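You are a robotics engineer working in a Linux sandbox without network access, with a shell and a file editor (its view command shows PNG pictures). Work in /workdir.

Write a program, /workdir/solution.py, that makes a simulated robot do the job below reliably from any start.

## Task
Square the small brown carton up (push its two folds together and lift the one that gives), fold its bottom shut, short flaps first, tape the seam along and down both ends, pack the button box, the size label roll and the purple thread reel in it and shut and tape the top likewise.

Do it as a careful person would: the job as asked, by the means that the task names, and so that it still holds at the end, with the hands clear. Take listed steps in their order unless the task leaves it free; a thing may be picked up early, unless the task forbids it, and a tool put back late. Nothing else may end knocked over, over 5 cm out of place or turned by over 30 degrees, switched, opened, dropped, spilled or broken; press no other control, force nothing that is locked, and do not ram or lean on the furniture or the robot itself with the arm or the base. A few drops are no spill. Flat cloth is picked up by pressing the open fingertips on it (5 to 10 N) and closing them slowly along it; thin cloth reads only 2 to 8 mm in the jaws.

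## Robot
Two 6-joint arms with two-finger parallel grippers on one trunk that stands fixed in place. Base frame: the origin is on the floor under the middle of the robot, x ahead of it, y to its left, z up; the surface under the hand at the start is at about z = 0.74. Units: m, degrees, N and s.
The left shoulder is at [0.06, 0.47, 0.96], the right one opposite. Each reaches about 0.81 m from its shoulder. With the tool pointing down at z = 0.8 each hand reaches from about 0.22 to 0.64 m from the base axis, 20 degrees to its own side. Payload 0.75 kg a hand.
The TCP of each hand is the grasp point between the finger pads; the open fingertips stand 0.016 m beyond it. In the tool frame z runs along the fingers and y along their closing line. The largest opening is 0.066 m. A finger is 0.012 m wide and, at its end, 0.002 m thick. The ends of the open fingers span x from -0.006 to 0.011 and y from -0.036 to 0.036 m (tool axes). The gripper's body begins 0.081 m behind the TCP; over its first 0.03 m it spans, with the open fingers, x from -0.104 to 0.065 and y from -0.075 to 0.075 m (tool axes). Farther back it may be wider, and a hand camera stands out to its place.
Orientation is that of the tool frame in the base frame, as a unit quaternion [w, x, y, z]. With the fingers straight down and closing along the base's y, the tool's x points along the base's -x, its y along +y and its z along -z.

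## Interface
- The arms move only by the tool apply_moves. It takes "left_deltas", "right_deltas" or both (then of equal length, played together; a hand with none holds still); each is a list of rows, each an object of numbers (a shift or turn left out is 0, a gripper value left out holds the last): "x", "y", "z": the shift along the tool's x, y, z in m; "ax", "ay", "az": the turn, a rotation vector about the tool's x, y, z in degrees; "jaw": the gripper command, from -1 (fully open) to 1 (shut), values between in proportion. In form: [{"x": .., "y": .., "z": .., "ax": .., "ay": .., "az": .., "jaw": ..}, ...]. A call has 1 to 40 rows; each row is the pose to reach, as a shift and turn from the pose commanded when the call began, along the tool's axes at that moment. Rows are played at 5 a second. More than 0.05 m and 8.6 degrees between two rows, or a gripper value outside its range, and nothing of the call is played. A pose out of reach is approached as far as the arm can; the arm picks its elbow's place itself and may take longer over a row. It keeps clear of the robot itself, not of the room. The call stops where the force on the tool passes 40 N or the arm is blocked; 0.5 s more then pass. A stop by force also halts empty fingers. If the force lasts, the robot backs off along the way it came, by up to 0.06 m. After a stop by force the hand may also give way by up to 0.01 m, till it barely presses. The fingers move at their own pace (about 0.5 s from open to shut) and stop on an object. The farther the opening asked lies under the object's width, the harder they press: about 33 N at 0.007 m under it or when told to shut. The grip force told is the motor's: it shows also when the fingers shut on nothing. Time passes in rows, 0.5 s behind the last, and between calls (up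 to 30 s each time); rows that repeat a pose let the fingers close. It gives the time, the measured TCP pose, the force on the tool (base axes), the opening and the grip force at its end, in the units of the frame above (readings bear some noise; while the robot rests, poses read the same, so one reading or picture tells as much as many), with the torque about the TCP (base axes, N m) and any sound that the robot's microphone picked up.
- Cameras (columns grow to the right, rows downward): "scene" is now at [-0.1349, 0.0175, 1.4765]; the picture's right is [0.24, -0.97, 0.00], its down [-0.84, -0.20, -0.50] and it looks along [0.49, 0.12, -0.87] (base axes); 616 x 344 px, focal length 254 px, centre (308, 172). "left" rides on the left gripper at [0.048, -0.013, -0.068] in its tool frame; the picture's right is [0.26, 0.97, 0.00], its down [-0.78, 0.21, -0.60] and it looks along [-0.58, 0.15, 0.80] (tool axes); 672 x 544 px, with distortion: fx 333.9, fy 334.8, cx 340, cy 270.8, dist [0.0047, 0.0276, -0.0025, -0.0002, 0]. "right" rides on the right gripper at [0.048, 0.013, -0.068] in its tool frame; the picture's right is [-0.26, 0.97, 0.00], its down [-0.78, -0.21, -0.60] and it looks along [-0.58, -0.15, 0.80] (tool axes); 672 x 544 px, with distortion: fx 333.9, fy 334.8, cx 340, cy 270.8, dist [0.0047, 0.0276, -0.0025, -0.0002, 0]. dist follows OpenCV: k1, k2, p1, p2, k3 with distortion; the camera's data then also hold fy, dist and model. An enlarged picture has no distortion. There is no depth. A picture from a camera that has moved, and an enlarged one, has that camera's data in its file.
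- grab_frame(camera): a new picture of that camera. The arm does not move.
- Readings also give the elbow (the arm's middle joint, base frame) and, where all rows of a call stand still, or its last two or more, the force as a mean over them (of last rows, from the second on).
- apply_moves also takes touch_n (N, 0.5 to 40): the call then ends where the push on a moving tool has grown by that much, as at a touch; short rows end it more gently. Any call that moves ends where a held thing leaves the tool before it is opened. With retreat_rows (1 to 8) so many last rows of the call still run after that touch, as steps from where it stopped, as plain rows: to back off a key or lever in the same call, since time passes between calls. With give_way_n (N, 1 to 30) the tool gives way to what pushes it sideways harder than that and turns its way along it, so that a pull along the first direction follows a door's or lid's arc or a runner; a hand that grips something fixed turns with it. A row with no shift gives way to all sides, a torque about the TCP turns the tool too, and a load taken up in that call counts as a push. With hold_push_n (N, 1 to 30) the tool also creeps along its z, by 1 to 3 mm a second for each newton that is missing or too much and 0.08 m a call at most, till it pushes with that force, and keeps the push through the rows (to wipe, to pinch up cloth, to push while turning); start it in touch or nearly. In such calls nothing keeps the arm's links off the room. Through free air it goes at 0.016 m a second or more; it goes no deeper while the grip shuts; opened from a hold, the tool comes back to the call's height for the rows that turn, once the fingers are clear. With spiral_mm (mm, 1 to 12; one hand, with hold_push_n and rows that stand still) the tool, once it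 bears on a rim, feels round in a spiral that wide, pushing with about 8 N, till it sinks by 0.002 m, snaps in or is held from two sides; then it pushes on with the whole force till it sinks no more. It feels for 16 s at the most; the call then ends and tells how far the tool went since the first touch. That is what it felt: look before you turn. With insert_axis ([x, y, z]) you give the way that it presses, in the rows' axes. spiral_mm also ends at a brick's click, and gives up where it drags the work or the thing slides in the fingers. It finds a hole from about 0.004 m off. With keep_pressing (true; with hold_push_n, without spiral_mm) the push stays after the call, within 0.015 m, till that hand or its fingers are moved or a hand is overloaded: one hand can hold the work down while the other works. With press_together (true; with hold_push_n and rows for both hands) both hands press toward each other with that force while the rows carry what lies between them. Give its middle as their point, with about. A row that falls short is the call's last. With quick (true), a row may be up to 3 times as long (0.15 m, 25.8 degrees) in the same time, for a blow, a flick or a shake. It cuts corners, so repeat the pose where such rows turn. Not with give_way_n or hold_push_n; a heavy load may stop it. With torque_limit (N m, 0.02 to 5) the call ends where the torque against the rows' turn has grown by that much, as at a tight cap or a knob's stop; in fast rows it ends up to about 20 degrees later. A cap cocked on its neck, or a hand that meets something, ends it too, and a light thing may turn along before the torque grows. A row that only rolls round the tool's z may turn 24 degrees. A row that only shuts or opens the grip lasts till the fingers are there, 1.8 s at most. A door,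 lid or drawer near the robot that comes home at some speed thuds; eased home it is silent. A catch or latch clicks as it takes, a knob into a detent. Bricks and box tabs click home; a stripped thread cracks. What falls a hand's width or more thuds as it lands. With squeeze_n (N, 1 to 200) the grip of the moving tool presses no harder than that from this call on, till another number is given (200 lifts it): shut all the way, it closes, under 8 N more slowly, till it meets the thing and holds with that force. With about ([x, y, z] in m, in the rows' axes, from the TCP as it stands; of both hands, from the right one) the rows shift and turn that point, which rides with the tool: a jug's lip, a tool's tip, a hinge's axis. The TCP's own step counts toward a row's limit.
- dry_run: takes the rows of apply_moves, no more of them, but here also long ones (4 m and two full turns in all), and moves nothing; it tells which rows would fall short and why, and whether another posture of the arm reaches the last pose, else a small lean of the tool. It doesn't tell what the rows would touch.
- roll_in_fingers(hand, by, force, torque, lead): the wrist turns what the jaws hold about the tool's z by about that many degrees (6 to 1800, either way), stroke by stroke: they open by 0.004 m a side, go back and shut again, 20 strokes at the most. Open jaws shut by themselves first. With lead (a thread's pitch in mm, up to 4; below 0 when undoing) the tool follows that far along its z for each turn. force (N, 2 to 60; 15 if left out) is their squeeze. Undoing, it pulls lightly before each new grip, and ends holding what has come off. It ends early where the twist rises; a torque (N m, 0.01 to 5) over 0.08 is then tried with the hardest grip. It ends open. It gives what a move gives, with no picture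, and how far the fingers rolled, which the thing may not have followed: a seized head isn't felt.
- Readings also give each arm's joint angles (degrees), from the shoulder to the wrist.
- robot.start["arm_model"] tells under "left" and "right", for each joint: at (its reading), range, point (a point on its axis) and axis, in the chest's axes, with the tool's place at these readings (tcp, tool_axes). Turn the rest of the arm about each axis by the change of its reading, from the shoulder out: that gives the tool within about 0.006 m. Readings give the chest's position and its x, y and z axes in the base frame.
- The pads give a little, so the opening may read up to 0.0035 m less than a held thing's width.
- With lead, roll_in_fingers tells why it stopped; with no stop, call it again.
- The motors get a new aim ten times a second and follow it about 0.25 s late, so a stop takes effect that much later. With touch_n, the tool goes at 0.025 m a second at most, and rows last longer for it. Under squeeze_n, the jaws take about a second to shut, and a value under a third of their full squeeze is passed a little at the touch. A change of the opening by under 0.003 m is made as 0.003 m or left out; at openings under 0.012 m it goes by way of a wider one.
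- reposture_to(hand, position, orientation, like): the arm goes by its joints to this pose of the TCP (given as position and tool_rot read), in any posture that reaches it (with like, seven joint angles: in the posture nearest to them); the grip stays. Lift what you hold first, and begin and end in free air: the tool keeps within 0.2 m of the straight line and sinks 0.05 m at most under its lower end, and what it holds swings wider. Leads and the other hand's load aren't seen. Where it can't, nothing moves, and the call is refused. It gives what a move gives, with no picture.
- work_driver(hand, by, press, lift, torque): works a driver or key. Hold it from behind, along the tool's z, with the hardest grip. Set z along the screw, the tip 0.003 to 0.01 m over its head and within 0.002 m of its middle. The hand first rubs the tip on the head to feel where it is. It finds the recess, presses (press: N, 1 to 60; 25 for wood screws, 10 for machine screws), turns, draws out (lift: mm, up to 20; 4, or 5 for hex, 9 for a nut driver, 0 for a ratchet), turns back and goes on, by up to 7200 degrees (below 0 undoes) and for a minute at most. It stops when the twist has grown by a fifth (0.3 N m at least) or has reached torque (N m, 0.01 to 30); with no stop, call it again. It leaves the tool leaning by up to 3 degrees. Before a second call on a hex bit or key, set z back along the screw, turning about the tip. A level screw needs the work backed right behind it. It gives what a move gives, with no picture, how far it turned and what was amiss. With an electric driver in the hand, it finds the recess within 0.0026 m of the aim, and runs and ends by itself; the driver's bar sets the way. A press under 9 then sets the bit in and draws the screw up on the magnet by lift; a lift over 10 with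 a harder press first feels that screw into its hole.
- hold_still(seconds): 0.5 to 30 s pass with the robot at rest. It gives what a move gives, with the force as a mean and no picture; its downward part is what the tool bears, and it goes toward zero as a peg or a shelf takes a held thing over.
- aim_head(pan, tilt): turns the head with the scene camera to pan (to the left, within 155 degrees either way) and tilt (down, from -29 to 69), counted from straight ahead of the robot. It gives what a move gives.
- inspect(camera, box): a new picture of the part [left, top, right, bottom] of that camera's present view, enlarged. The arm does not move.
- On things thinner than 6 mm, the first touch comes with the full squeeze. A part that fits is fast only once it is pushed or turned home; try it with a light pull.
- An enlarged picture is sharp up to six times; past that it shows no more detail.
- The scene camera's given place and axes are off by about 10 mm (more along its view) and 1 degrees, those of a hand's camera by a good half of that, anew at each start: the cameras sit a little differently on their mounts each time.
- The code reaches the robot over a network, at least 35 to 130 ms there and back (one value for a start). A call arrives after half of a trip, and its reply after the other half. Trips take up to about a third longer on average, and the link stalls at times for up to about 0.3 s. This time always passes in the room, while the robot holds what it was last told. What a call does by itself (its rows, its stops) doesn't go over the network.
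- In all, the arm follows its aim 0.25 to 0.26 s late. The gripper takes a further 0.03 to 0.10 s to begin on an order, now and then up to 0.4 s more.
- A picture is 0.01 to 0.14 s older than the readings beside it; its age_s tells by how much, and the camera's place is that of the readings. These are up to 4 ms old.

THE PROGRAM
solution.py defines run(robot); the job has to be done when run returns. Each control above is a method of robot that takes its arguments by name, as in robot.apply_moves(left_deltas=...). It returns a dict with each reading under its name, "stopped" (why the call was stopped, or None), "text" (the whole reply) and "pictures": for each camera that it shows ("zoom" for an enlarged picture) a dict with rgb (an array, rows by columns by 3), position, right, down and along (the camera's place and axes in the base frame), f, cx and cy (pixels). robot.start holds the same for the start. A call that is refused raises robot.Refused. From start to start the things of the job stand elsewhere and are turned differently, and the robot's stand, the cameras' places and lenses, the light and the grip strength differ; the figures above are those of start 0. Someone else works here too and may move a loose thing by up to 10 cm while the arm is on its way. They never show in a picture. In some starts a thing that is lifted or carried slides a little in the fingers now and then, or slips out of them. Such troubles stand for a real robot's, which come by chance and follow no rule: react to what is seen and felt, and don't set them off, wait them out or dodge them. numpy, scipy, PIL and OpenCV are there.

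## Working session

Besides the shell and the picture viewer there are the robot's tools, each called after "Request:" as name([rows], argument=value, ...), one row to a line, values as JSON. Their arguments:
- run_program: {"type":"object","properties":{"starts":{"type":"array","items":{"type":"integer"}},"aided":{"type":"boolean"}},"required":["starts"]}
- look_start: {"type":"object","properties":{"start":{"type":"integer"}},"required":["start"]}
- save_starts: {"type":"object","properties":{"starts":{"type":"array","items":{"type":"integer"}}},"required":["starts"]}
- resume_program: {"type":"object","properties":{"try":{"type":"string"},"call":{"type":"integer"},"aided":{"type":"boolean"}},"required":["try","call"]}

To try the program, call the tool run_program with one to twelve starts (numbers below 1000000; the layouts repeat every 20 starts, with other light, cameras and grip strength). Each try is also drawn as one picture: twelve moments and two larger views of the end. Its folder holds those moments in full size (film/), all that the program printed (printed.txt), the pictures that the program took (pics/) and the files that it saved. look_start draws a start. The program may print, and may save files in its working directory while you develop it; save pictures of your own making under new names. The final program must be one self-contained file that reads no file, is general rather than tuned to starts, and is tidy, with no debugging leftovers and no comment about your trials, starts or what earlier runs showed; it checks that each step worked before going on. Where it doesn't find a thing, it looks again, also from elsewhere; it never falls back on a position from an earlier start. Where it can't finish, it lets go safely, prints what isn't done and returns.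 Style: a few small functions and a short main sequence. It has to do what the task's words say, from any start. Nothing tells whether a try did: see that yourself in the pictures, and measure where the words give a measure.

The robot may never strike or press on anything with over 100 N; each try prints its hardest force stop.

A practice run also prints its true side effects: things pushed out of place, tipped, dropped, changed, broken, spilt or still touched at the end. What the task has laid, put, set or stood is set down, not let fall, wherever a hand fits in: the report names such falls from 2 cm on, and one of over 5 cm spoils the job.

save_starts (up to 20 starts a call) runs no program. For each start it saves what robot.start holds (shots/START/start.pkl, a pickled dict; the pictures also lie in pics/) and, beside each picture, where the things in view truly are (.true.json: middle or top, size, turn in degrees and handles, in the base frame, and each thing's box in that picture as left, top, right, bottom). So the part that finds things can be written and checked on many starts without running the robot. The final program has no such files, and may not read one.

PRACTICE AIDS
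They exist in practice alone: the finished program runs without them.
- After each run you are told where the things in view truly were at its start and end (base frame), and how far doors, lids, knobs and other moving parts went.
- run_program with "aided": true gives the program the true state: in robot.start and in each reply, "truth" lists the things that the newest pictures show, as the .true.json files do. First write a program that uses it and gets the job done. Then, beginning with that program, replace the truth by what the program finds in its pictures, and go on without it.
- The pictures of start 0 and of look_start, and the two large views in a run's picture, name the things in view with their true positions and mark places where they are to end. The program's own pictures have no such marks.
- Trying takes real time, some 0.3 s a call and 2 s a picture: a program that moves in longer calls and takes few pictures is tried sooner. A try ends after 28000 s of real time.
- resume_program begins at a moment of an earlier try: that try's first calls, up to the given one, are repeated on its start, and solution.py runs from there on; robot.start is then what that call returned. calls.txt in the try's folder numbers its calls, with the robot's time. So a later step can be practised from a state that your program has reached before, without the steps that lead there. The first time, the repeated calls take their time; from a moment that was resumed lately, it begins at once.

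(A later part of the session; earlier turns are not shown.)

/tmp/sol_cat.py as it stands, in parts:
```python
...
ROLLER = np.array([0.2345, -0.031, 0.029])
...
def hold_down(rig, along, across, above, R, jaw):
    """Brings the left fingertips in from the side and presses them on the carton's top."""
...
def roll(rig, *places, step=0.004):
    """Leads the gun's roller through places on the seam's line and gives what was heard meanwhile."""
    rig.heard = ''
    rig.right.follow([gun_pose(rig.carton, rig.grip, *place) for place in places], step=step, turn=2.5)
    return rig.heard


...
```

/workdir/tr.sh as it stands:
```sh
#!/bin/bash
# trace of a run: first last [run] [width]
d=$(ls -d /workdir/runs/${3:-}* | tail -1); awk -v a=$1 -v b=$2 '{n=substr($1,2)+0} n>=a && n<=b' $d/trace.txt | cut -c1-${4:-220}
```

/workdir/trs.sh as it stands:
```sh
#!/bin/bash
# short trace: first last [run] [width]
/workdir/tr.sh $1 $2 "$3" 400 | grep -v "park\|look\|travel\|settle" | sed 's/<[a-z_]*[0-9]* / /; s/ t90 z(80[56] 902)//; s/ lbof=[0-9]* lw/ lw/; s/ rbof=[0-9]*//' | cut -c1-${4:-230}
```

```bash
cd /workdir && cat > tp.sh <<'EOF'
#!/bin/bash
# tape trace: run first last
d=$(ls -d /workdir/runs/$1* | tail -1)
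awk -v a=$2 -v b=$3 '{n=substr($1,2)+0} n>=a && n<=b' $d/trace.txt | grep "ROLLER\|hold_down.*||\|HEARD" | grep -v "settle\|see_grip\|take_gun\|put_gun" | sed 's/ t[0-9]* roll[0-9]*</ /; s/ |R ([^)]*)//; s/ w[0-9]* ROLLER//; s/ t90 z([^)]*)//; s/ lbof=[0-9]*//; s/ rbof=[0-9]*//; s/ lw=[0-9]*//; s/rip, rip/rr/g; s/ HEARD//' | cut -c1-${4:-170}
EOF
chmod +x tp.sh; ./tp.sh 079_start0 571 880
```

```text
#577 t1539 hold_down1242<tape_seam1289 |L (341 -94 846) e(-1 -12 29) F(-4 2 17) w66 || (427 -53 790) y-34 babof=90 batf=88 fbof=90 ftf=90 ltf=90 rtf=90
#578 tape_far_1259 e(-2 -4 -19) F(-12 -4 -8) est(127 -19 33) true(124 -18 42)
#579 tape_far_1261 e(-3 -4 -15) F(1 0 0) est(122 -18 -64) true(118 -16 -55)
#584 tape_far_1263 e(20 -10 -2) F(6 -3 -11) est(102 -1 -11) true(112 6 -8) rr, rip
#585 tape_top1272 e(9 5 3) F(12 5 0) est(14 -1 7) true(15 8 12) || (427 -53 790) y-34 babof=90 batf=90 fbof=90 ftf=90 ltf=90 rtf=90
#586 tape_top1272 e(11 2 4) F(12 6 -1) est(-3 -4 7) true(-4 5 13) || (427 -53 790) y-34 babof=90 batf=89 fbof=90 ftf=90 ltf=90 rtf=90 snap
#587 t1564 let_up1246<tape_top1273 |L (340 -85 863) e(-3 -2 -6) F(1 -1 -6) w66 rip
#589 tape_top1274 e(9 6 8) F(7 8 1) est(-23 2 11) true(-24 6 14) rip
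#590 t1572 travel341<hold_down1238 |L (485 -46 895) e(-3 3 -15) F(-13 9 3) w0 || (427 -54 790) y-34 babof=90 batf=89 fbof=90 ftf=90 ltf=90 rtf=90
#594 t1577 hold_down1241<tape_top1275 |L (436 -129 863) e(5 2 -1) F(-13 12 2) w0 || (427 -53 790) y-34 babof=90 batf=89 fbof=90 ftf=90 ltf=90 rtf=90
#596 tape_top1276 e(9 5 1) F(-3 -7 -6) est(-116 -2 5) true(-117 0 9) rip
#597 t1587 tape_seam1295<tape1316 e(10 7 -1) F(-2 -7 -10) est(-117 1 83) true(-118 3 87) snap
#634 tape_far_1259 e(-3 -5 -17) F(-12 -4 -7) est(125 -21 34) true(122 -17 44)
#635 tape_far_1261 e(-3 -3 -17) F(1 0 1) est(119 -16 -65) true(118 -13 -57)
#638 tape_far_1263 e(18 -14 -5) F(5 -2 -11) est(101 -8 -13) true(111 1 -10) rr, rip
#639 tape_top1272 e(9 2 4) F(12 6 -1) est(15 -4 9) true(11 15 15)
#640 tape_top1272 e(12 -3 5) F(12 5 -1) est(-1 -4 9) true(-5 14 15) snap
#643 tape_top1274 e(7 3 9) F(7 6 1) est(-25 -2 13) true(-26 13 15)
#648 t1720 hold_down1241<tape_top1275 |L (436 -127 862) e(7 4 -2) F(-12 14 3) w0 rip
#650 tape_top1276 e(8 0 0) F(-3 -10 -7) est(-116 -7 4) true(-118 6 6) rip
#651 t1731 tape_seam1295<tape1316 e(5 7 -4) F(0 2 -11) est(-122 -4 80) true(-124 8 83)
#652 t1734 let_up1246<tape_seam1296 |L (431 -130 860) e(2 1 -9) F(3 -3 -6) w0 snap
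#689 tape_far_1259 e(-2 -2 -19) F(-12 -4 -8) est(125 -17 33) true(123 -16 41)
#690 tape_far_1261 e(-3 -3 -16) F(1 0 0) est(120 -18 -65) true(119 -15 -56)
#693 tape_far_1263 e(19 -12 -5) F(6 -2 -11) est(102 -5 -13) true(111 2 -9) rr, rip
#694 tape_top1272 e(11 4 4) F(12 5 0) est(17 -2 8) true(15 9 14)
#695 tape_top1272 e(12 2 5) F(11 4 0) est(-3 -2 8) true(-5 7 14) snap
#698 tape_top1274 e(11 4 8) F(8 8 1) est(-21 0 12) true(-23 7 14) rr
#707 tape_top1276 e(8 3 -1) F(-3 -10 -5) est(-116 -5 3) true(-119 -1 6) rr
#708 t1877 tape_seam1295<tape1316 e(7 6 -5) F(2 1 -10) est(-119 -4 79) true(-122 0 83)
#712 t1888 travel341<park347 |L (267 364 1058) e(-3 4 -2) F(5 -2 3) w0 snap
#746 tape_far_1259 e(-3 -3 -18) F(-13 -6 -8) est(125 -20 34) true(122 -18 45)
#747 tape_far_1261 e(-3 -3 -15) F(1 -1 0) est(119 -17 -63) true(118 -14 -53)
#751 tape_far_1263 e(19 -12 -5) F(6 -3 -11) est(102 -5 -13) true(113 2 -8) rr, rip
#752 tape_top1272 e(9 4 1) F(12 7 0) est(14 -3 6) true(14 7 14) rip
#753 tape_top1272 e(13 2 2) F(13 5 -1) est(-3 -2 6) true(-5 6 13) snap
#756 tape_top1274 e(9 5 5) F(7 9 -1) est(-23 -1 9) true(-23 5 14)
#763 tape_top1276 e(7 3 0) F(-4 -10 -7) est(-118 -5 4) true(-119 -1 9) rr
#764 t2022 tape_seam1295<tape1316 e(7 9 -6) F(-1 -4 -10) est(-121 -2 78) true(-123 2 84) snap
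#799 tape_far_1259 e(-4 -2 -19) F(-12 -4 -9) est(124 -18 32) true(121 -17 41)
#800 tape_far_1261 e(-4 -2 -15) F(0 -1 1) est(119 -18 -63) true(116 -15 -56)
#804 tape_far_1263 e(19 -13 -6) F(6 -3 -12) est(101 -6 -14) true(111 2 -12) rr, rip
#805 tape_top1272 e(8 4 5) F(10 6 0) est(14 -4 9) true(14 8 13)
#806 tape_top1272 e(12 0 5) F(11 5 -1) est(-2 -4 9) true(-2 7 13) snap
#809 tape_top1274 e(9 4 8) F(7 8 2) est(-22 -1 12) true(-24 7 14) rip
#816 tape_top1276 e(7 4 0) F(-3 -9 -6) est(-117 -5 4) true(-119 1 7) rr
#817 t2165 tape_seam1295<tape1316 e(5 7 -2) F(-1 -1 -9) est(-121 -4 82) true(-124 1 85)
#821 t2175 travel341<park347 |L (266 362 1059) e(-4 2 -1) F(4 -2 3) w0 snap
#855 tape_far_1259 e(-3 -2 -16) F(-13 -3 -8) est(123 -17 35) true(121 -16 44)
#856 tape_far_1261 e(-3 -3 -14) F(1 0 0) est(118 -16 -63) true(116 -14 -55)
#860 tape_far_1263 e(20 -13 -6) F(6 -2 -12) est(102 -5 -14) true(112 1 -12) || (426 -53 790) y-34 babof=90 batf=89 fbof=90 ftf=90 ltf=90 rtf=90 rr, rip
#861 tape_top1272 e(9 5 4) F(11 6 0) est(13 -2 8) true(12 9 14) rip
#862 tape_top1272 e(13 1 4) F(10 4 -2) est(-3 -2 8) true(-4 8 13) snap
#865 tape_top1274 e(11 5 8) F(8 10 1) est(-23 0 12) true(-25 8 14) rip
#872 tape_top1276 e(8 4 1) F(-2 -8 -6) est(-118 -3 5) true(-119 2 8) rr
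#873 t2309 tape_seam1295<tape1316 e(7 7 -6) F(0 2 -11) est(-121 -3 78) true(-123 0 81)
```

```bash
cd /workdir && ./tp.sh 079_start3 223 320; echo; ./tp.sh 079_start12 246 300; echo;  ./tp.sh 079_start17 224 340
```

```text
#229 t629 hold_down1242<tape_seam1289 |L (319 -131 911) e(3 -8 31) F(1 -1 14) w66 || (313 -201 854) y-34 babof=90 batf=2 fbof=90
#230 tape_far_1259 e(-2 -1 -17) F(-12 -4 -10) est(138 -9 35) true(123 -13 46) || (313 -200 854) y-34 babof=90 batf=2 fbof=90
#231 tape_far_1261 e(-3 -3 -15) F(1 0 0) est(132 -10 -63) true(118 -14 -52)
#235 tape_far_1263 e(17 -8 -4) F(6 -2 -10) est(117 0 -12) true(111 -3 -4) || (309 -196 854) y-33 babof=90 fbof=90 rr, rip
#236 tape_top1272 e(8 4 1) F(11 5 0) est(34 -1 5) true(21 -2 16)
#237 tape_top1272 e(13 -1 2) F(12 3 0) est(21 -1 5) true(9 -2 15)
#238 t653 let_up1246<tape_top1273 |L (314 -124 928) e(-2 -1 -4) F(0 1 -6) w66 || (309 -196 854) y-33 babof=87 fbof=87 snap, rip
#240 tape_top1274 e(8 6 8) F(6 8 1) est(-3 4 11) true(-18 1 18) rip
#245 t666 hold_down1241<tape_top1275 |L (406 -171 928) e(2 0 1) F(-13 17 1) w0 || (308 -196 854) y-33 babof=87 fbof=87
#246 t669 hold_down1242<tape_top1275 |L (408 -176 911) e(3 -5 31) F(4 -4 13) w0 || (308 -196 854) y-33 babof=90 fbof=87
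#247 tape_top1276 e(7 5 1) F(-3 -7 -7) est(-98 3 5) true(-112 -1 11) || (308 -197 854) y-33 babof=90 fbof=87 rr, rip
#248 tape_near1282 e(7 4 0) F(1 -9 -6) est(-107 3 4) true(-120 -6 4)
#249 tape_near1282 e(-10 11 2) F(-7 2 0) est(-95 8 -26) true(-114 0 -33) || (311 -201 854) y-31 babof=90 fbof=87 rip
#250 tape_near1282 e(-7 10 3) F(-6 4 1) est(-95 8 -48) true(-111 -1 -53) || (314 -202 854) y-31 babof=90 fbof=87 rip
#251 tape_near1283 e(6 7 -2) F(-1 2 -9) est(-141 10 59) true(-165 4 59) snap
#293 tape_far_1259 e(-2 -2 -17) F(-12 -3 -9) est(137 -8 35) true(123 -11 45)
#294 tape_far_1261 e(-3 -2 -14) F(1 0 0) est(131 -9 -63) true(118 -10 -53)
#298 tape_far_1263 e(18 -10 -4) F(6 -2 -10) est(118 -7 -12) true(110 -7 -5) || (313 -195 854) y-29 babof=90 fbof=87 rr, rip
#299 tape_top1272 e(9 4 5) F(10 4 2) est(35 -7 9) true(23 -6 18) || (314 -194 854) y-28 babof=90 fbof=87
#300 tape_top1272 e(12 0 5) F(11 3 1) est(18 -5 9) true(7 -5 17)
#303 tape_top1274 e(8 4 8) F(6 6 3) est(-2 -4 11) true(-16 -6 18) snap, rip
#309 t842 hold_down1242<tape_top1275 |L (410 -171 911) e(7 -3 31) F(-1 2 13) w0 || (313 -195 854) y-28 babof=90 fbof=87
#310 tape_top1276 e(7 2 3) F(-1 -6 -6) est(-97 -2 7) true(-111 -7 14) rr, rip
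#311 t850 tape_seam1295<tape1316 e(7 6 -1) F(-3 -8 -11) est(-99 0 83) true(-113 -5 90)

#252 t679 hold_down1242<tape_seam1289 |L (365 -110 913) e(5 -8 33) F(0 -1 16) w66 || (353 -186 854) y-33 babof=90 fbof=90
#253 tape_far_1259 e(-2 -1 -19) F(-18 -5 -14) est(138 4 33) true(127 -7 33)
#254 tape_far_1261 e(-1 -3 -18) F(8 2 0) est(135 4 -67) true(125 -3 -66)
#258 tape_far_1263 e(17 -10 -6) F(-10 -7 -10) est(109 14 -13) true(111 3 -17)
#259 tape_far_1266 e(7 5 -2) F(-18 -4 -11) est(141 14 -8) true(134 3 -11)
#260 tape_far_1261 e(7 4 -6) F(19 5 -2) est(137 14 -54) true(128 4 -55)
#264 tape_far_1263 e(19 -10 1) F(-9 -7 -10) est(104 14 -7) true(113 6 -14) rr
#265 tape_top1272 e(12 3 13) F(13 5 5) est(36 16 17) true(25 7 15) rr
#266 tape_top1272 e(13 1 14) F(8 2 2) est(11 15 17) true(1 8 14) rip
#269 tape_top1274 e(11 4 16) F(9 7 5) est(-6 14 19) true(-16 6 15) rip
#276 tape_top1276 e(8 2 10) F(3 2 -3) est(-103 5 14) true(-113 -5 10) rr, rip
#277 tape_near1282 e(7 4 7) F(0 -12 -7) est(-112 7 10) true(-116 -6 4)
#278 tape_near1282 e(-5 10 8) F(-4 0 -1) est(-94 13 -20) true(-112 -8 -37) || (354 -188 854) y-32 babof=90 fbof=90 rip
#279 tape_near1282 e(-5 9 10) F(-4 4 2) est(-94 13 -40) true(-112 -9 -58) snap
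#280 tape_near1283 e(9 7 4) F(-1 -3 -11) est(-140 11 65) true(-167 -4 54)

#230 t613 hold_down1242<tape_seam1289 |L (364 -86 910) e(3 -8 30) F(0 2 15) w66 || (361 -156 854) y-32 babof=90 fbof=88
#231 tape_far_1259 e(1 -2 -18) F(-18 -8 -12) est(139 -2 33) true(134 -12 32)
#232 tape_far_1261 e(-2 -3 -24) F(18 6 -2) est(131 -5 -72) true(126 -11 -72)
#236 tape_far_1263 e(17 -10 -12) F(-2 -4 -10) est(106 6 -19) true(112 0 -23)
#237 tape_far_1266 e(5 7 -3) F(-18 -6 -10) est(137 8 -9) true(138 0 -13)
#238 tape_far_1261 e(7 3 -9) F(20 8 -2) est(135 5 -56) true(135 -3 -59)
#240 tape_far_1263 e(17 -9 3) F(-12 -10 -10) est(99 8 -5) true(111 2 -12) rip
#241 tape_top1272 e(9 4 14) F(13 5 5) est(30 9 18) true(26 -3 15) || (361 -156 854) y-32 babof=90 fbof=89 snap, rr
#242 tape_top1272 e(9 5 14) F(11 5 4) est(4 7 17) true(-2 -3 15) rip
#245 tape_top1274 e(9 5 15) F(10 8 4) est(-11 7 18) true(-15 -4 15) rip
#253 tape_top1276 e(12 2 12) F(8 10 4) est(-101 2 15) true(-104 -8 12) || (361 -157 854) y-32 babof=90 fbof=89 rr, rip
#254 t672 tape_seam1295<tape1316 e(6 8 4) F(-6 -11 -12) est(-111 1 88) true(-115 -10 85)
#296 tape_far_1259 e(1 -2 -18) F(-6 -3 -6) est(136 -4 34) true(132 -10 30)
#297 tape_far_1261 e(-1 -4 -24) F(15 6 -3) est(128 -7 -72) true(125 -13 -74)
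#301 tape_far_1263 e(17 -9 -3) F(-10 -9 -10) est(103 5 -11) true(112 -2 -17) rip
#302 tape_top1272 e(28 -17 12) F(17 1 4) est(93 0 13) true(107 -6 6) || (332 -135 854) y-33 babof=90 fbof=89 rip
#303 tape_top1272 e(30 -17 12) F(18 1 4) est(92 0 13) true(106 -8 6) || (315 -123 854) y-33 babof=90 fbof=89
#306 tape_top1274 e(7 5 -2) F(11 11 0) est(109 -6 2) true(109 -15 -2) || (258 -82 854) y-33 t89 z(803 905) babof=90 fbof=89
#307 t814 travel341<hold_down1238 |L (500 -31 961) e(0 3 -11) F(-14 8 0) w0 || (257 -81 854) y-33 t89 z(802 905) babof=90 fbof=89
#308 t814 hold_down1239<tape_top1275 |L (480 -62 915) e(-1 1 -12) F(0 0 4) w0 || (257 -81 854) y-33 t89 z(802 906) babof=90 fbof=89
#311 t818 hold_down1241<tape_top1275 |L (452 -118 930) e(3 1 3) F(-12 13 2) w0 || (257 -81 854) y-33 t88 z(802 906) babof=90 fbof=89
#313 tape_top1276 e(38 -15 2) F(15 5 -1) est(72 -21 5) true(106 -33 2) || (257 -73 854) y-28 t88 z(800 909) babof=90 fbof=89
#314 tape_near1282 e(6 6 4) F(1 -8 -4) est(16 -27 9) true(5 -82 12) || (264 -65 854) y-24 babof=90 fbof=89 snap
#315 tape_near1282 e(3 6 3) F(0 2 1) est(46 -39 -30) true(32 -113 -19) || (269 -57 854) y-26 babof=90 fbof=89
#316 tape_near1282 e(4 6 4) F(-2 -1 1) est(47 -48 -44) true(33 -122 -35) || (273 -47 854) y-28 babof=90 fbof=89
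#317 tape_near1283 e(3 10 -3) F(-1 -2 -10) est(-16 -45 58) true(-26 -116 71) || (272 -46 854) y-28 babof=90 fbof=89
```

```bash
cd /workdir && sed -n '/== 13/,/== 14/p' runs/079_start12/log.txt | cut -c1-150; ./trs.sh 442 520 079_start12 200
```

```text
== 13 pack #329 t=895
    the button box (340 24) 14 err (12 4)
    the thread reel (535 -48) -25 err (14 5)
    the label roll (473 7) -51 err (14 5)
    the label roll (549 8) 81 err (14 5)
    the button box (340 24) 14 err (12 4)
    the thread reel (540 -44) -15 err (19 9)
    the label roll (549 8) 79 err (14 5)
    box #376 (409 -133) yaw -31.3 angle 90.0 flaps [0. 0.] err (10 4) 0.7 true angle 87.0
    the button box (341 24) 14 err (13 4)
    the thread reel (533 -47) -28 err (15 5)
    the thread reel (546 9) 2 err (12 4)
    the button box (340 24) 14 err (12 4)
    the thread reel (548 9) -5 err (14 4)
    box #430 (409 -133) yaw -31.4 angle 90.0 flaps [0. 0.] err (10 4) 0.6 true angle 87.0
    the button box (340 24) 15 err (12 4)
    the button box (567 10) 64 err (14 4)
    the button box (567 9) 64 err (14 3)
  #482 STOP stopped in row 3 (right hand): the force on the tool passed its limit at 40 N (the readings are from after the stop); th
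  #482 DROPPED the button box is not where it was
    the button box (567 10) 64 err (14 4)
    the button box (567 10) 63 err (14 4)
  #496 STOP stopped in row 1 (right hand): the force on the tool passed its limit at 40 N (the readings are from after the stop); th
  #499 DROPPED the fingers shut on nothing
    the button box (567 10) 63 err (14 4)
    the button box (567 10) 64 err (14 4)
  #516 STOP stopped in row 4 (right hand): the force on the tool passed its limit at 40 N (the readings are from after the stop); th
  #516 DROPPED the button box is not where it was
    the button box (567 10) 64 err (14 4)
    the button box (567 10) 63 err (14 4)
    the button box (547 -5) 60 err (14 4)
    the button box (547 -5) 61 err (14 4)
    box #566 (520 -203) yaw -88.3 angle 90.0 flaps [0. 0.] err (12 1) 1.7 true angle 87.0
     true (448 -191 790) yaw 91.0 tilt 90 z [0.742, 0.838];babof=89.8 batf=1.3 baw=93.0 fbof=89.8 ftf=1.0 lbof=89.6 lw=87.0 rbof=89.9 rtf=20.3 rw=87.0
== 14 set_in_place #578 t=1357
#446 t1108 pick_up1389 |R (349 24 807) e(-2 -2 -9) F(1 3 4) w66
#450 t1113 pick_up1391 |R (350 27 760) e(-1 0 4) F(-4 -7 4) w66 || (367 -195 790) y148 t90 z(742 838) babof=90 fbof=90 lw=87
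#451 t1116 grip246 |R (351 27 759) e(0 0 3) F(-4 -8 2) w47
#452 t1118 pick_up1394 |R (350 24 804) e(-1 -2 -2) F(-1 -2 -7) w47
#453 t1119 set_aside1437 |R (352 26 838) e(1 -1 -3) F(-1 -1 -7) w47
#456 t1127 set_down1400 |R (543 16 845) e(-7 12 9) F(-1 2 14) w47 || (445 -181 810) y102 t99 z(762 858) babof=90 fbof=90 lw=87 rtf=16
#461 t1132 set_down1402 |R (557 4 831) e(7 0 17) F(-7 -1 20) w47 || (448 -189 810) y102 t99 z(762 858) babof=90 batf=-5 fbof=90 lw=87 rtf=37
#462 t1134 set_down1404 |R (563 12 831) e(13 7 77) F(3 4 1) w47 || (450 -189 813) y102 t101 z(766 861) babof=90 batf=-7 fbof=90 lw=87 rtf=35 STOP touch
#463 t1136 set_down1404 |R (565 16 832) e(15 12 78) F(-2 0 -1) w47 || (451 -190 813) y102 t101 z(766 861) babof=90 batf=-7 fbof=90 lw=87 rtf=34 STOP touch
#464 t1139 set_down1404 |R (567 19 833) e(16 14 79) F(-4 -1 0) w47 || (450 -190 814) y102 t101 z(766 861) babof=90 batf=-6 fbof=90 lw=87 rtf=33 STOP touch
#465 t1140 grip246 |R (566 20 833) e(-1 1 0) F(4 3 -3) w58 || (451 -190 814) y102 t101 z(767 862) babof=90 batf=-4 fbof=90 lw=87 rtf=31
#466 t1142 set_down1407 |R (549 5 835) e(-1 1 -1) F(1 1 -7) w58 || (450 -183 790) y93 t90 z(742 838) babof=90 fbof=90 lw=87 rtf=21
#476 t1165 pick_up1389 |R (577 23 838) e(5 4 22) F(-8 -6 18) w66 || (452 -183 796) y93 t92 z(747 845) babof=90 fbof=90 lw=87 rtf=18
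#482 t1170 pick_up1391 |R (583 26 842) e(11 6 86) F(10 6 0) w66 || (453 -185 795) y93 t92 z(746 844) babof=90 fbof=90 lw=87 rtf=18 STOP stopped in row 3 (right hand): the force on the tool passed its 
#492 t1193 pick_up1389 |R (577 23 837) e(5 3 21) F(4 4 17) w66 || (454 -184 796) y93 t93 z(747 844) babof=90 fbof=90 lw=87 rtf=18
#498 t1200 pick_up1391 |R (599 32 845) e(27 12 89) F(3 2 33) w66 || (457 -183 804) y93 t96 z(754 854) babof=90 fbof=90 lw=87 rtf=18
#499 t1203 grip246 |R (602 29 844) e(31 9 88) F(5 -1 31) w0 || (458 -184 804) y93 t97 z(756 852) babof=90 fbof=90 lw=87 rtf=18
#500 t1207 grip246 |R (603 29 843) e(31 9 87) F(1 -2 32) w66 || (458 -184 804) y93 t97 z(756 853) babof=90 fbof=90 lw=87 rtf=18
#510 t1231 pick_up1389 |R (576 24 838) e(4 4 22) F(-3 -3 18) w66 || (453 -185 796) y93 t92 z(746 846) babof=90 fbof=90 lw=87 rtf=18
#516 t1236 pick_up1391 |R (585 25 842) e(14 6 86) F(6 3 0) w66 || (454 -187 797) y93 t93 z(748 846) babof=90 fbof=90 lw=87 rtf=18 STOP stopped in row 4 (right hand): the force on the tool passed its l
```

View /workdir/runs/079_start12/film.png

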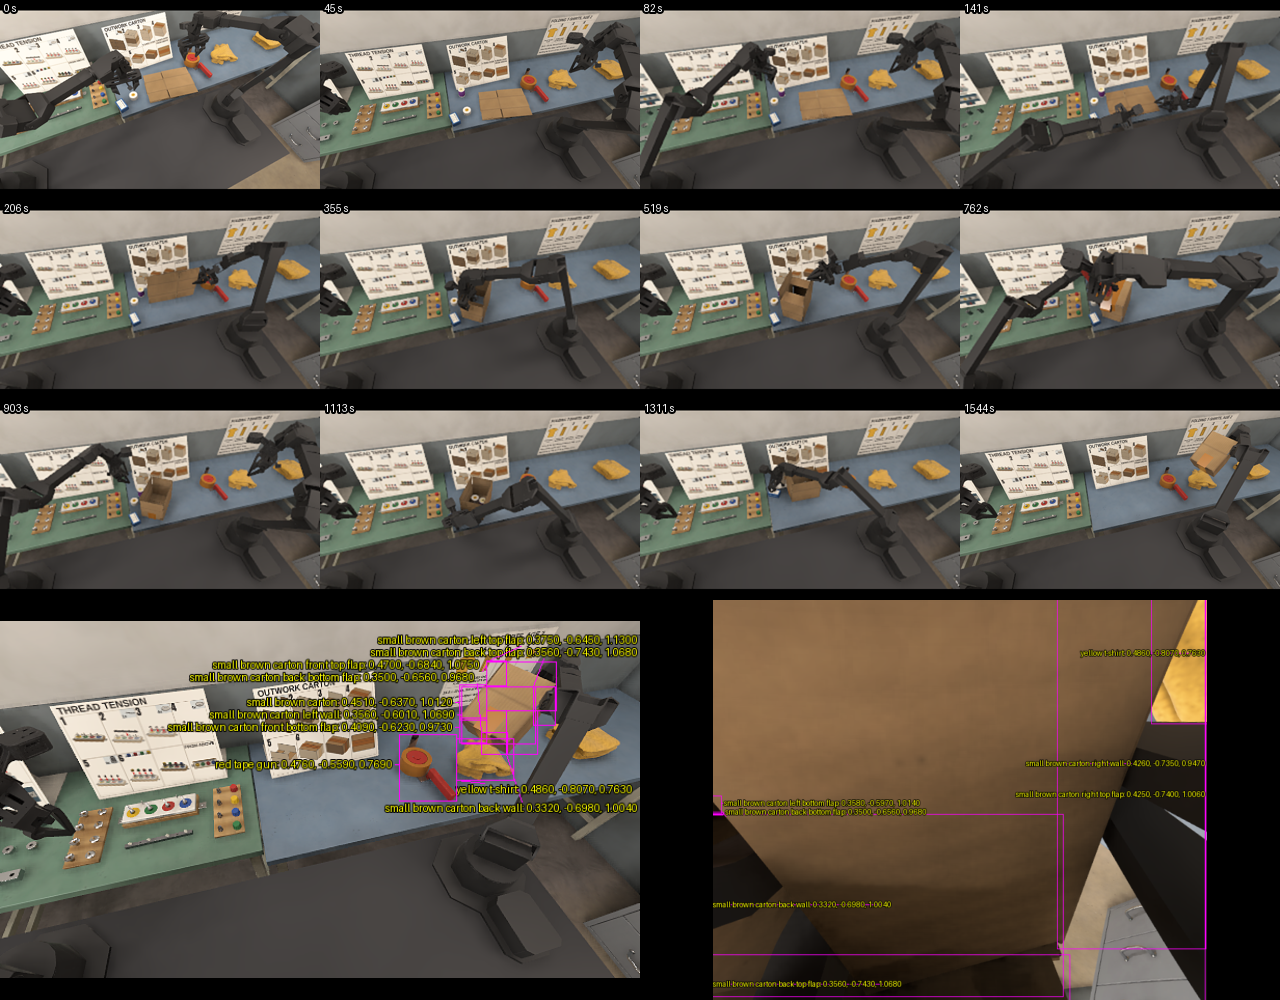

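```bash
cd /workdir && ./trs.sh 579 616 079_start12 220; echo; ./trs.sh 474 497 079_start0 220
```

```text
#582 t1371 set_in_pl1040 |R (454 -187 864) e(-3 -1 -5) F(2 1 3) w50
#585 t1376 grip246 |R (459 -186 870) e(2 -1 0) F(-10 -5 0) w2
#586 t1380 set_in_pl1043 |R (374 -193 872) e(4 -2 3) F(1 0 4) w2 || (363 -197 793) y146 t90 z(742 843) babof=90 fbof=90 lw=87 rtf=20
#587 t1383 grip246 |R (374 -193 872) e(4 -2 2) F(3 2 0) w45 || (363 -197 790) y147 t90 z(742 838) babof=90 fbof=90 lw=87 rtf=20
#588 t1384 set_in_pl1045 |R (374 -191 940) e(3 0 1) F(0 -2 -6) w45
#595 t1404 bend_flap1068 |R (335 -76 872) e(1 -4 -6) F(1 2 3) w45 || (355 -192 790) y146 t90 z(742 838) babof=90 fbof=90 lw=87 rtf=22
#599 t1409 grip246 |R (333 -70 878) e(0 2 0) F(-5 -7 1) w3 || (357 -195 790) y145 t90 z(742 838) babof=90 fbof=90 lw=87 rtf=4
#600 t1415 bend_flap1071 |R (384 -101 820) e(1 4 6) F(8 9 1) w40 || (357 -194 790) y143 t90 z(742 838) babof=90 fbof=90 lw=87 rtf=118
#601 t1417 fold_shor1080 |R (384 -105 871) e(0 0 -2) F(0 -1 -6) w40 || (355 -194 790) y144 t90 z(742 838) babof=90 fbof=90 lw=87 rtf=60
#602 t1418 fold_shor1082 |R (344 -79 879) e(0 0 -1) F(8 10 -2) w66
#603 t1421 fold_shor1084 |R (345 -76 806) e(1 3 5) F(1 2 6) w66 || (355 -194 790) y144 t90 z(742 838) babof=90 fbof=90 lw=87 rtf=125
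#608 t1426 grip246 |R (342 -78 800) e(-1 1 -1) F(-2 -3 1) w53 || (349 -189 802) y144 t90 z(742 861) babof=90 fbof=90 lw=87 rtf=76
#609 t1457 wait298<fold_shor1087
#610 t1458 grip246 |R (343 -78 800) e(-1 1 -1) F(-1 -2 1) w53 || (349 -189 801) y144 t90 z(742 861) babof=90 fbof=90 lw=87 rtf=75
#611 t1462 fold_shor1089 |R (342 -80 865) e(-2 -1 -7) F(1 -1 -7) w53 || (348 -190 867) y144 t90 z(808 926) babof=90 fbof=90 lw=87 rtf=75

#477 t1211 bend_flap1068 |R (316 -61 871) e(-2 -5 -7) F(1 1 4) w46
#480 t1216 grip246 |R (318 -53 878) e(1 2 0) F(1 0 2) w2 || (427 -70 790) y-37 t89 z(742 838) babof=88 fbof=90 lw=87
#481 t1222 bend_flap1071 |R (367 -82 818) e(0 7 4) F(7 10 1) w40 || (429 -65 790) y-37 t89 z(742 838) babof=88 fbof=90 lbof=90 ltf=120 lw=87
#482 t1224 fold_shor1080 |R (366 -87 869) e(-2 2 -5) F(1 1 -5) w40 || (426 -64 790) y-37 t88 z(742 838) babof=88 fbof=90 lbof=90 ltf=61 lw=87
#483 t1225 fold_shor1082 |R (328 -60 877) e(0 2 -4) F(0 -1 -5) w66
#486 t1229 fold_shor1084 |R (329 -63 808) e(2 0 6) F(2 2 6) w66 || (426 -64 790) y-37 t88 z(742 838) babof=88 fbof=90 lbof=90 ltf=122 lw=87
#488 t1233 grip246 |R (325 -62 799) e(-3 1 -2) F(2 4 0) w30 || (426 -66 790) y-37 t88 z(742 838) babof=88 fbof=90 lbof=90 ltf=145 lw=87 STOP stopped in row 7 (right hand): the held thing left the tool; the commanded pose
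#489 t1234 grip246 |R (325 -61 799) e(0 0 0) F(6 9 0) w30
#490 t1264 wait298<fold_shor1087
#491 t1266 grip246 |R (325 -63 801) e(0 -1 1) F(-2 -3 -1) w50 || (425 -66 790) y-37 t89 z(742 839) babof=88 fbof=90 lbof=90 ltf=135 lw=87
#492 t1270 fold_shor1089 |R (324 -63 869) e(-1 -1 0) F(1 0 -4) w50 || (418 -61 790) y-37 t88 z(742 838) babof=88 fbof=90 lbof=90 ltf=90 lw=87
```

```bash
cd /workdir && cat mont.py; ls runs/079_start3/pics | grep -v json | sed -n '1,400p' | tr '\n' ' ' | cut -c1-1500; cat runs/079_start3/calls.txt | sed -n '268,273p'
```

```text
import sys
from PIL import Image, ImageDraw
def mont(files,out,cols=2,scale=1.0):
    ims=[Image.open(f).convert('RGB') for f in files]
    ims=[im.resize((int(im.width*scale),int(im.height*scale)),Image.LANCZOS) for im in ims]
    w=max(i.width for i in ims);h=max(i.height for i in ims)
    rows=(len(ims)+cols-1)//cols
    W=Image.new('RGB',(w*cols,h*rows))
    for i,im in enumerate(ims):
        ImageDraw.Draw(im).text((3,3),files[i].split('/')[-1],fill=(255,255,0))
        W.paste(im,((i%cols)*w,(i//cols)*h))
    W.save(out)
if __name__=='__main__':
    mont(sys.argv[3:],'/tmp/m.png',int(sys.argv[1]),float(sys.argv[2]))
000_left.png 000_right.png 000_scene.png 008_scene.png 009_zoom.png 010_zoom.png 014_zoom.png 016_zoom.png 019_zoom.png 021_zoom.png 024_zoom.png 026_zoom.png 029_zoom.png 034_scene.png 035_zoom.png 036_zoom.png 037_zoom.png 038_zoom.png 039_zoom.png 040_zoom.png 041_zoom.png 061_zoom.png 089_zoom.png 100_zoom.png 118_zoom.png 139_zoom.png 140_zoom.png 152_zoom.png 165_zoom.png 166_zoom.png 185_zoom.png 205_zoom.png 217_zoom.png 218_zoom.png 231_zoom.png 247_zoom.png 248_zoom.png 254_zoom.png 263_zoom.png 264_zoom.png 314_zoom.png 315_zoom.png 316_zoom.png 322_zoom.png 331_zoom.png 332_zoom.png 377_zoom.png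 383_zoom.png 392_zoom.png 393_zoom.png 442_zoom.png 443_zoom.png 444_zoom.png 451_zoom.png 459_zoom.png 460_zoom.png 503_zoom.png 509_zoom.png 517_zoom.png 518_zoom.png 566_zoom.png 567_zoom.png 568_zoom.png 575_zoom.png 583_zoom.png 584_zoom.png 631_zoom.png 632_zoom.png 633_zoom.png 634_zoom.png 649_zoom.png 662_zoom.png 676_zoom.png 689_zoom.png 
268 746.2 s apply_moves
269 746.3 s inspect
270 746.5 s inspect
271 746.9 s inspect
272 753.1 s apply_moves
273 759.3 s apply_moves
```

```bash
cd /workdir && p=runs/079_start3/pics; python3 mont.py 2 1.0 $p/316_zoom.png $p/444_zoom.png $p/568_zoom.png $p/633_zoom.png; ls runs/079_start12/pics | grep -v json | tr '\n' ' ' | cut -c300-900
```

```text
png 071_zoom.png 089_zoom.png 115_zoom.png 125_zoom.png 143_zoom.png 162_zoom.png 163_zoom.png 176_zoom.png 177_zoom.png 203_zoom.png 227_zoom.png 241_zoom.png 242_zoom.png 256_zoom.png 272_zoom.png 273_zoom.png 280_zoom.png 289_zoom.png 290_zoom.png 346_zoom.png 347_zoom.png 348_zoom.png 349_zoom.png 366_zoom.png 378_zoom.png 379_zoom.png 380_zoom.png 381_zoom.png 382_zoom.png 383_zoom.png 384_zoom.png 392_zoom.png 409_zoom.png 410_zoom.png 411_zoom.png 412_zoom.png 421_zoom.png 427_zoom.png 439_zoom.png 440_zoom.png 441_zoom.png 442_zoom.png 448_zoom.png 465_zoom.png 466_zoom.png 467_zoom.png
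```

View /tmp/m.png

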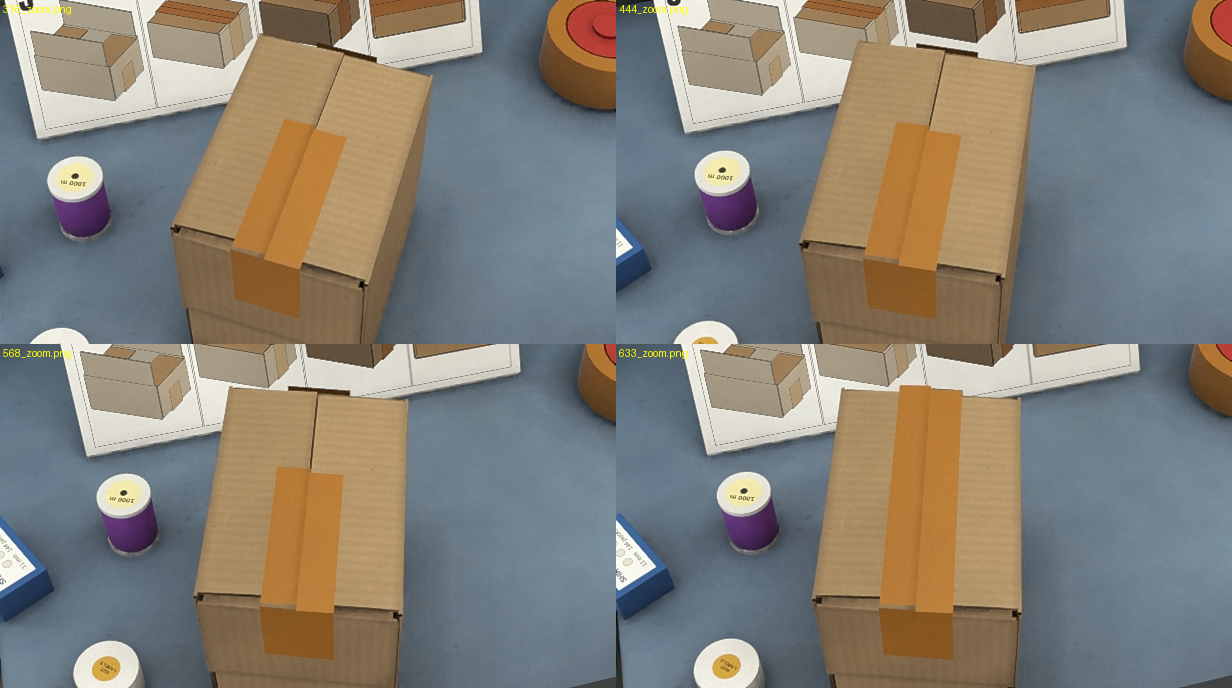

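```bash
cd /workdir && ./tp.sh 079_start3 344 560 | grep -v "hold_down\|1259\|1261\|1283"; ./tr.sh 603 608 079_start12 200
```

```text
#356 tape_far_1263 e(18 -9 -5) F(8 -2 -10) est(116 -11 -13) true(112 -11 -6) || (313 -187 855) y-24 babof=90 fbof=87 rr, rip
#357 tape_top1272 e(8 4 4) F(10 6 2) est(32 -11 8) true(19 -9 18) || (315 -185 854) y-23 babof=90 fbof=87
#358 tape_top1272 e(11 1 4) F(11 5 2) est(15 -10 8) true(2 -8 17)
#359 t980 let_up1246<tape_top1273 |L (299 -120 929) e(-5 -2 -3) F(0 0 -6) w66 snap
#361 tape_top1274 e(8 5 7) F(8 7 3) est(-5 -7 10) true(-19 -7 18) rip
#369 tape_top1276 e(7 3 4) F(4 5 -1) est(-100 -6 7) true(-115 -7 15) rip
#370 tape_near1282 e(6 4 0) F(2 -9 -6) est(-109 -4 4) true(-123 -13 4)
#371 tape_near1282 e(-7 9 3) F(-5 2 2) est(-97 -3 -25) true(-111 -8 -30) || (321 -186 854) y-23 babof=90 fbof=87 snap, rip
#372 tape_near1282 e(-7 9 3) F(-5 2 3) est(-97 -4 -47) true(-112 -12 -53) || (321 -186 854) y-24 babof=90 fbof=87 rip
#418 tape_far_1263 e(19 -9 -6) F(7 -1 -10) est(118 -10 -13) true(110 -10 -5) || (317 -178 854) y-20 babof=90 fbof=88 rr, rip
#419 tape_top1272 e(8 4 4) F(12 5 1) est(36 -6 8) true(22 -6 18)
#420 tape_top1272 e(11 2 4) F(11 5 1) est(18 -6 8) true(5 -8 17)
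#423 tape_top1274 e(7 4 6) F(8 7 2) est(-3 -5 10) true(-16 -8 17) snap, rip
#430 tape_top1276 e(7 4 2) F(6 9 -1) est(-97 -2 5) true(-111 -7 14) rip
#431 t1175 tape_seam1295<tape1316 e(7 5 0) F(-3 -8 -11) est(-98 -1 83) true(-112 -8 91) snap
#476 tape_far_1263 e(19 -7 -5) F(8 -1 -10) est(115 -8 -13) true(110 -7 -4) || (312 -173 854) y-18 babof=90 fbof=88 rr, rip
#477 tape_top1272 e(8 5 3) F(10 5 1) est(33 -4 7) true(20 -1 18)
#478 tape_top1272 e(11 2 4) F(12 5 0) est(15 -5 7) true(4 -4 17)
#479 t1307 let_up1246<tape_top1273 |L (296 -102 927) e(-2 0 -5) F(0 0 -6) w66 snap
#481 tape_top1274 e(7 5 6) F(6 8 1) est(-6 -2 9) true(-17 -2 18)
#488 tape_top1276 e(7 4 1) F(5 10 0) est(-99 -2 5) true(-114 -3 13)
#489 tape_near1282 e(6 4 2) F(1 -3 -2) est(-108 -1 5) true(-121 -7 6)
#490 tape_near1282 e(-10 8 4) F(-8 10 -3) est(-93 4 -21) true(-112 -7 -27) || (312 -174 854) y-18 babof=90 fbof=88 rip
#491 tape_near1282 e(-9 8 5) F(-6 2 2) est(-92 3 -46) true(-113 -5 -53) || (313 -174 854) y-18 babof=90 fbof=88 rip
#538 tape_far_1263 e(21 -11 -8) F(4 -4 -11) est(112 -7 -16) true(111 -3 -11) || (312 -172 855) y-17 babof=90 fbof=88 rr, rip
#539 tape_top1272 e(7 5 5) F(11 6 4) est(25 -3 9) true(12 1 17) || (313 -171 854) y-16 babof=90 fbof=88 rr, rip
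#540 tape_top1272 e(11 1 5) F(11 5 3) est(9 -3 9) true(-5 3 17) rip
#541 t1481 let_up1246<tape_top1273 |L (289 -99 929) e(-1 -1 -3) F(0 0 -6) w66 rip
#543 tape_top1274 e(6 4 7) F(7 7 3) est(-12 -1 11) true(-25 2 17) rip
#550 tape_top1276 e(6 4 1) F(6 10 0) est(-108 -1 5) true(-123 0 11) rr
#551 tape_near1282 e(4 4 2) F(2 -1 -1) est(-118 1 5) true(-130 -3 4)
#552 tape_near1282 e(-7 7 1) F(-4 0 -1) est(-97 3 -27) true(-112 -1 -33) rip
#553 tape_near1282 e(-6 7 3) F(-4 2 1) est(-96 3 -47) true(-111 -1 -54)
#603 t1421 fold_shor1084<fold_shor1096 |R (345 -76 806) e(1 3 5) F(1 2 6) w66 || (355 -194 790) y144 t90 z(742 838) babof=90 fbof=90 lbof=90 lw=87 rbof=90 rtf=125
#604 t1422 settle329<fold_shor1085 |R (344 -77 801) e(1 2 0) F(1 3 6) w66 || (355 -194 790) y144 t90 z(742 838) babof=90 fbof=90 lbof=90 lw=87 rbof=90 rtf=128
#605 t1422 settle329<fold_shor1085 |R (345 -81 800) e(1 -2 -2) F(7 10 -1) w66
#606 t1423 settle329<fold_shor1085 |R (343 -82 799) e(-1 -3 -2) F(-2 -4 -5) w66 || (348 -190 790) y144 t90 z(742 838) babof=90 fbof=90 lbof=90 lw=87 rbof=90 rtf=69
#607 t1424 settle329<fold_shor1085 |R (344 -80 801) e(0 -1 0) F(-7 -9 1) w66
#608 t1426 grip246<fold_shor1086 |R (342 -78 800) e(-1 1 -1) F(-2 -3 1) w53 || (349 -189 802) y144 t90 z(742 861) babof=90 fbof=90 lbof=90 lw=87 rbof=90 rtf=76
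```

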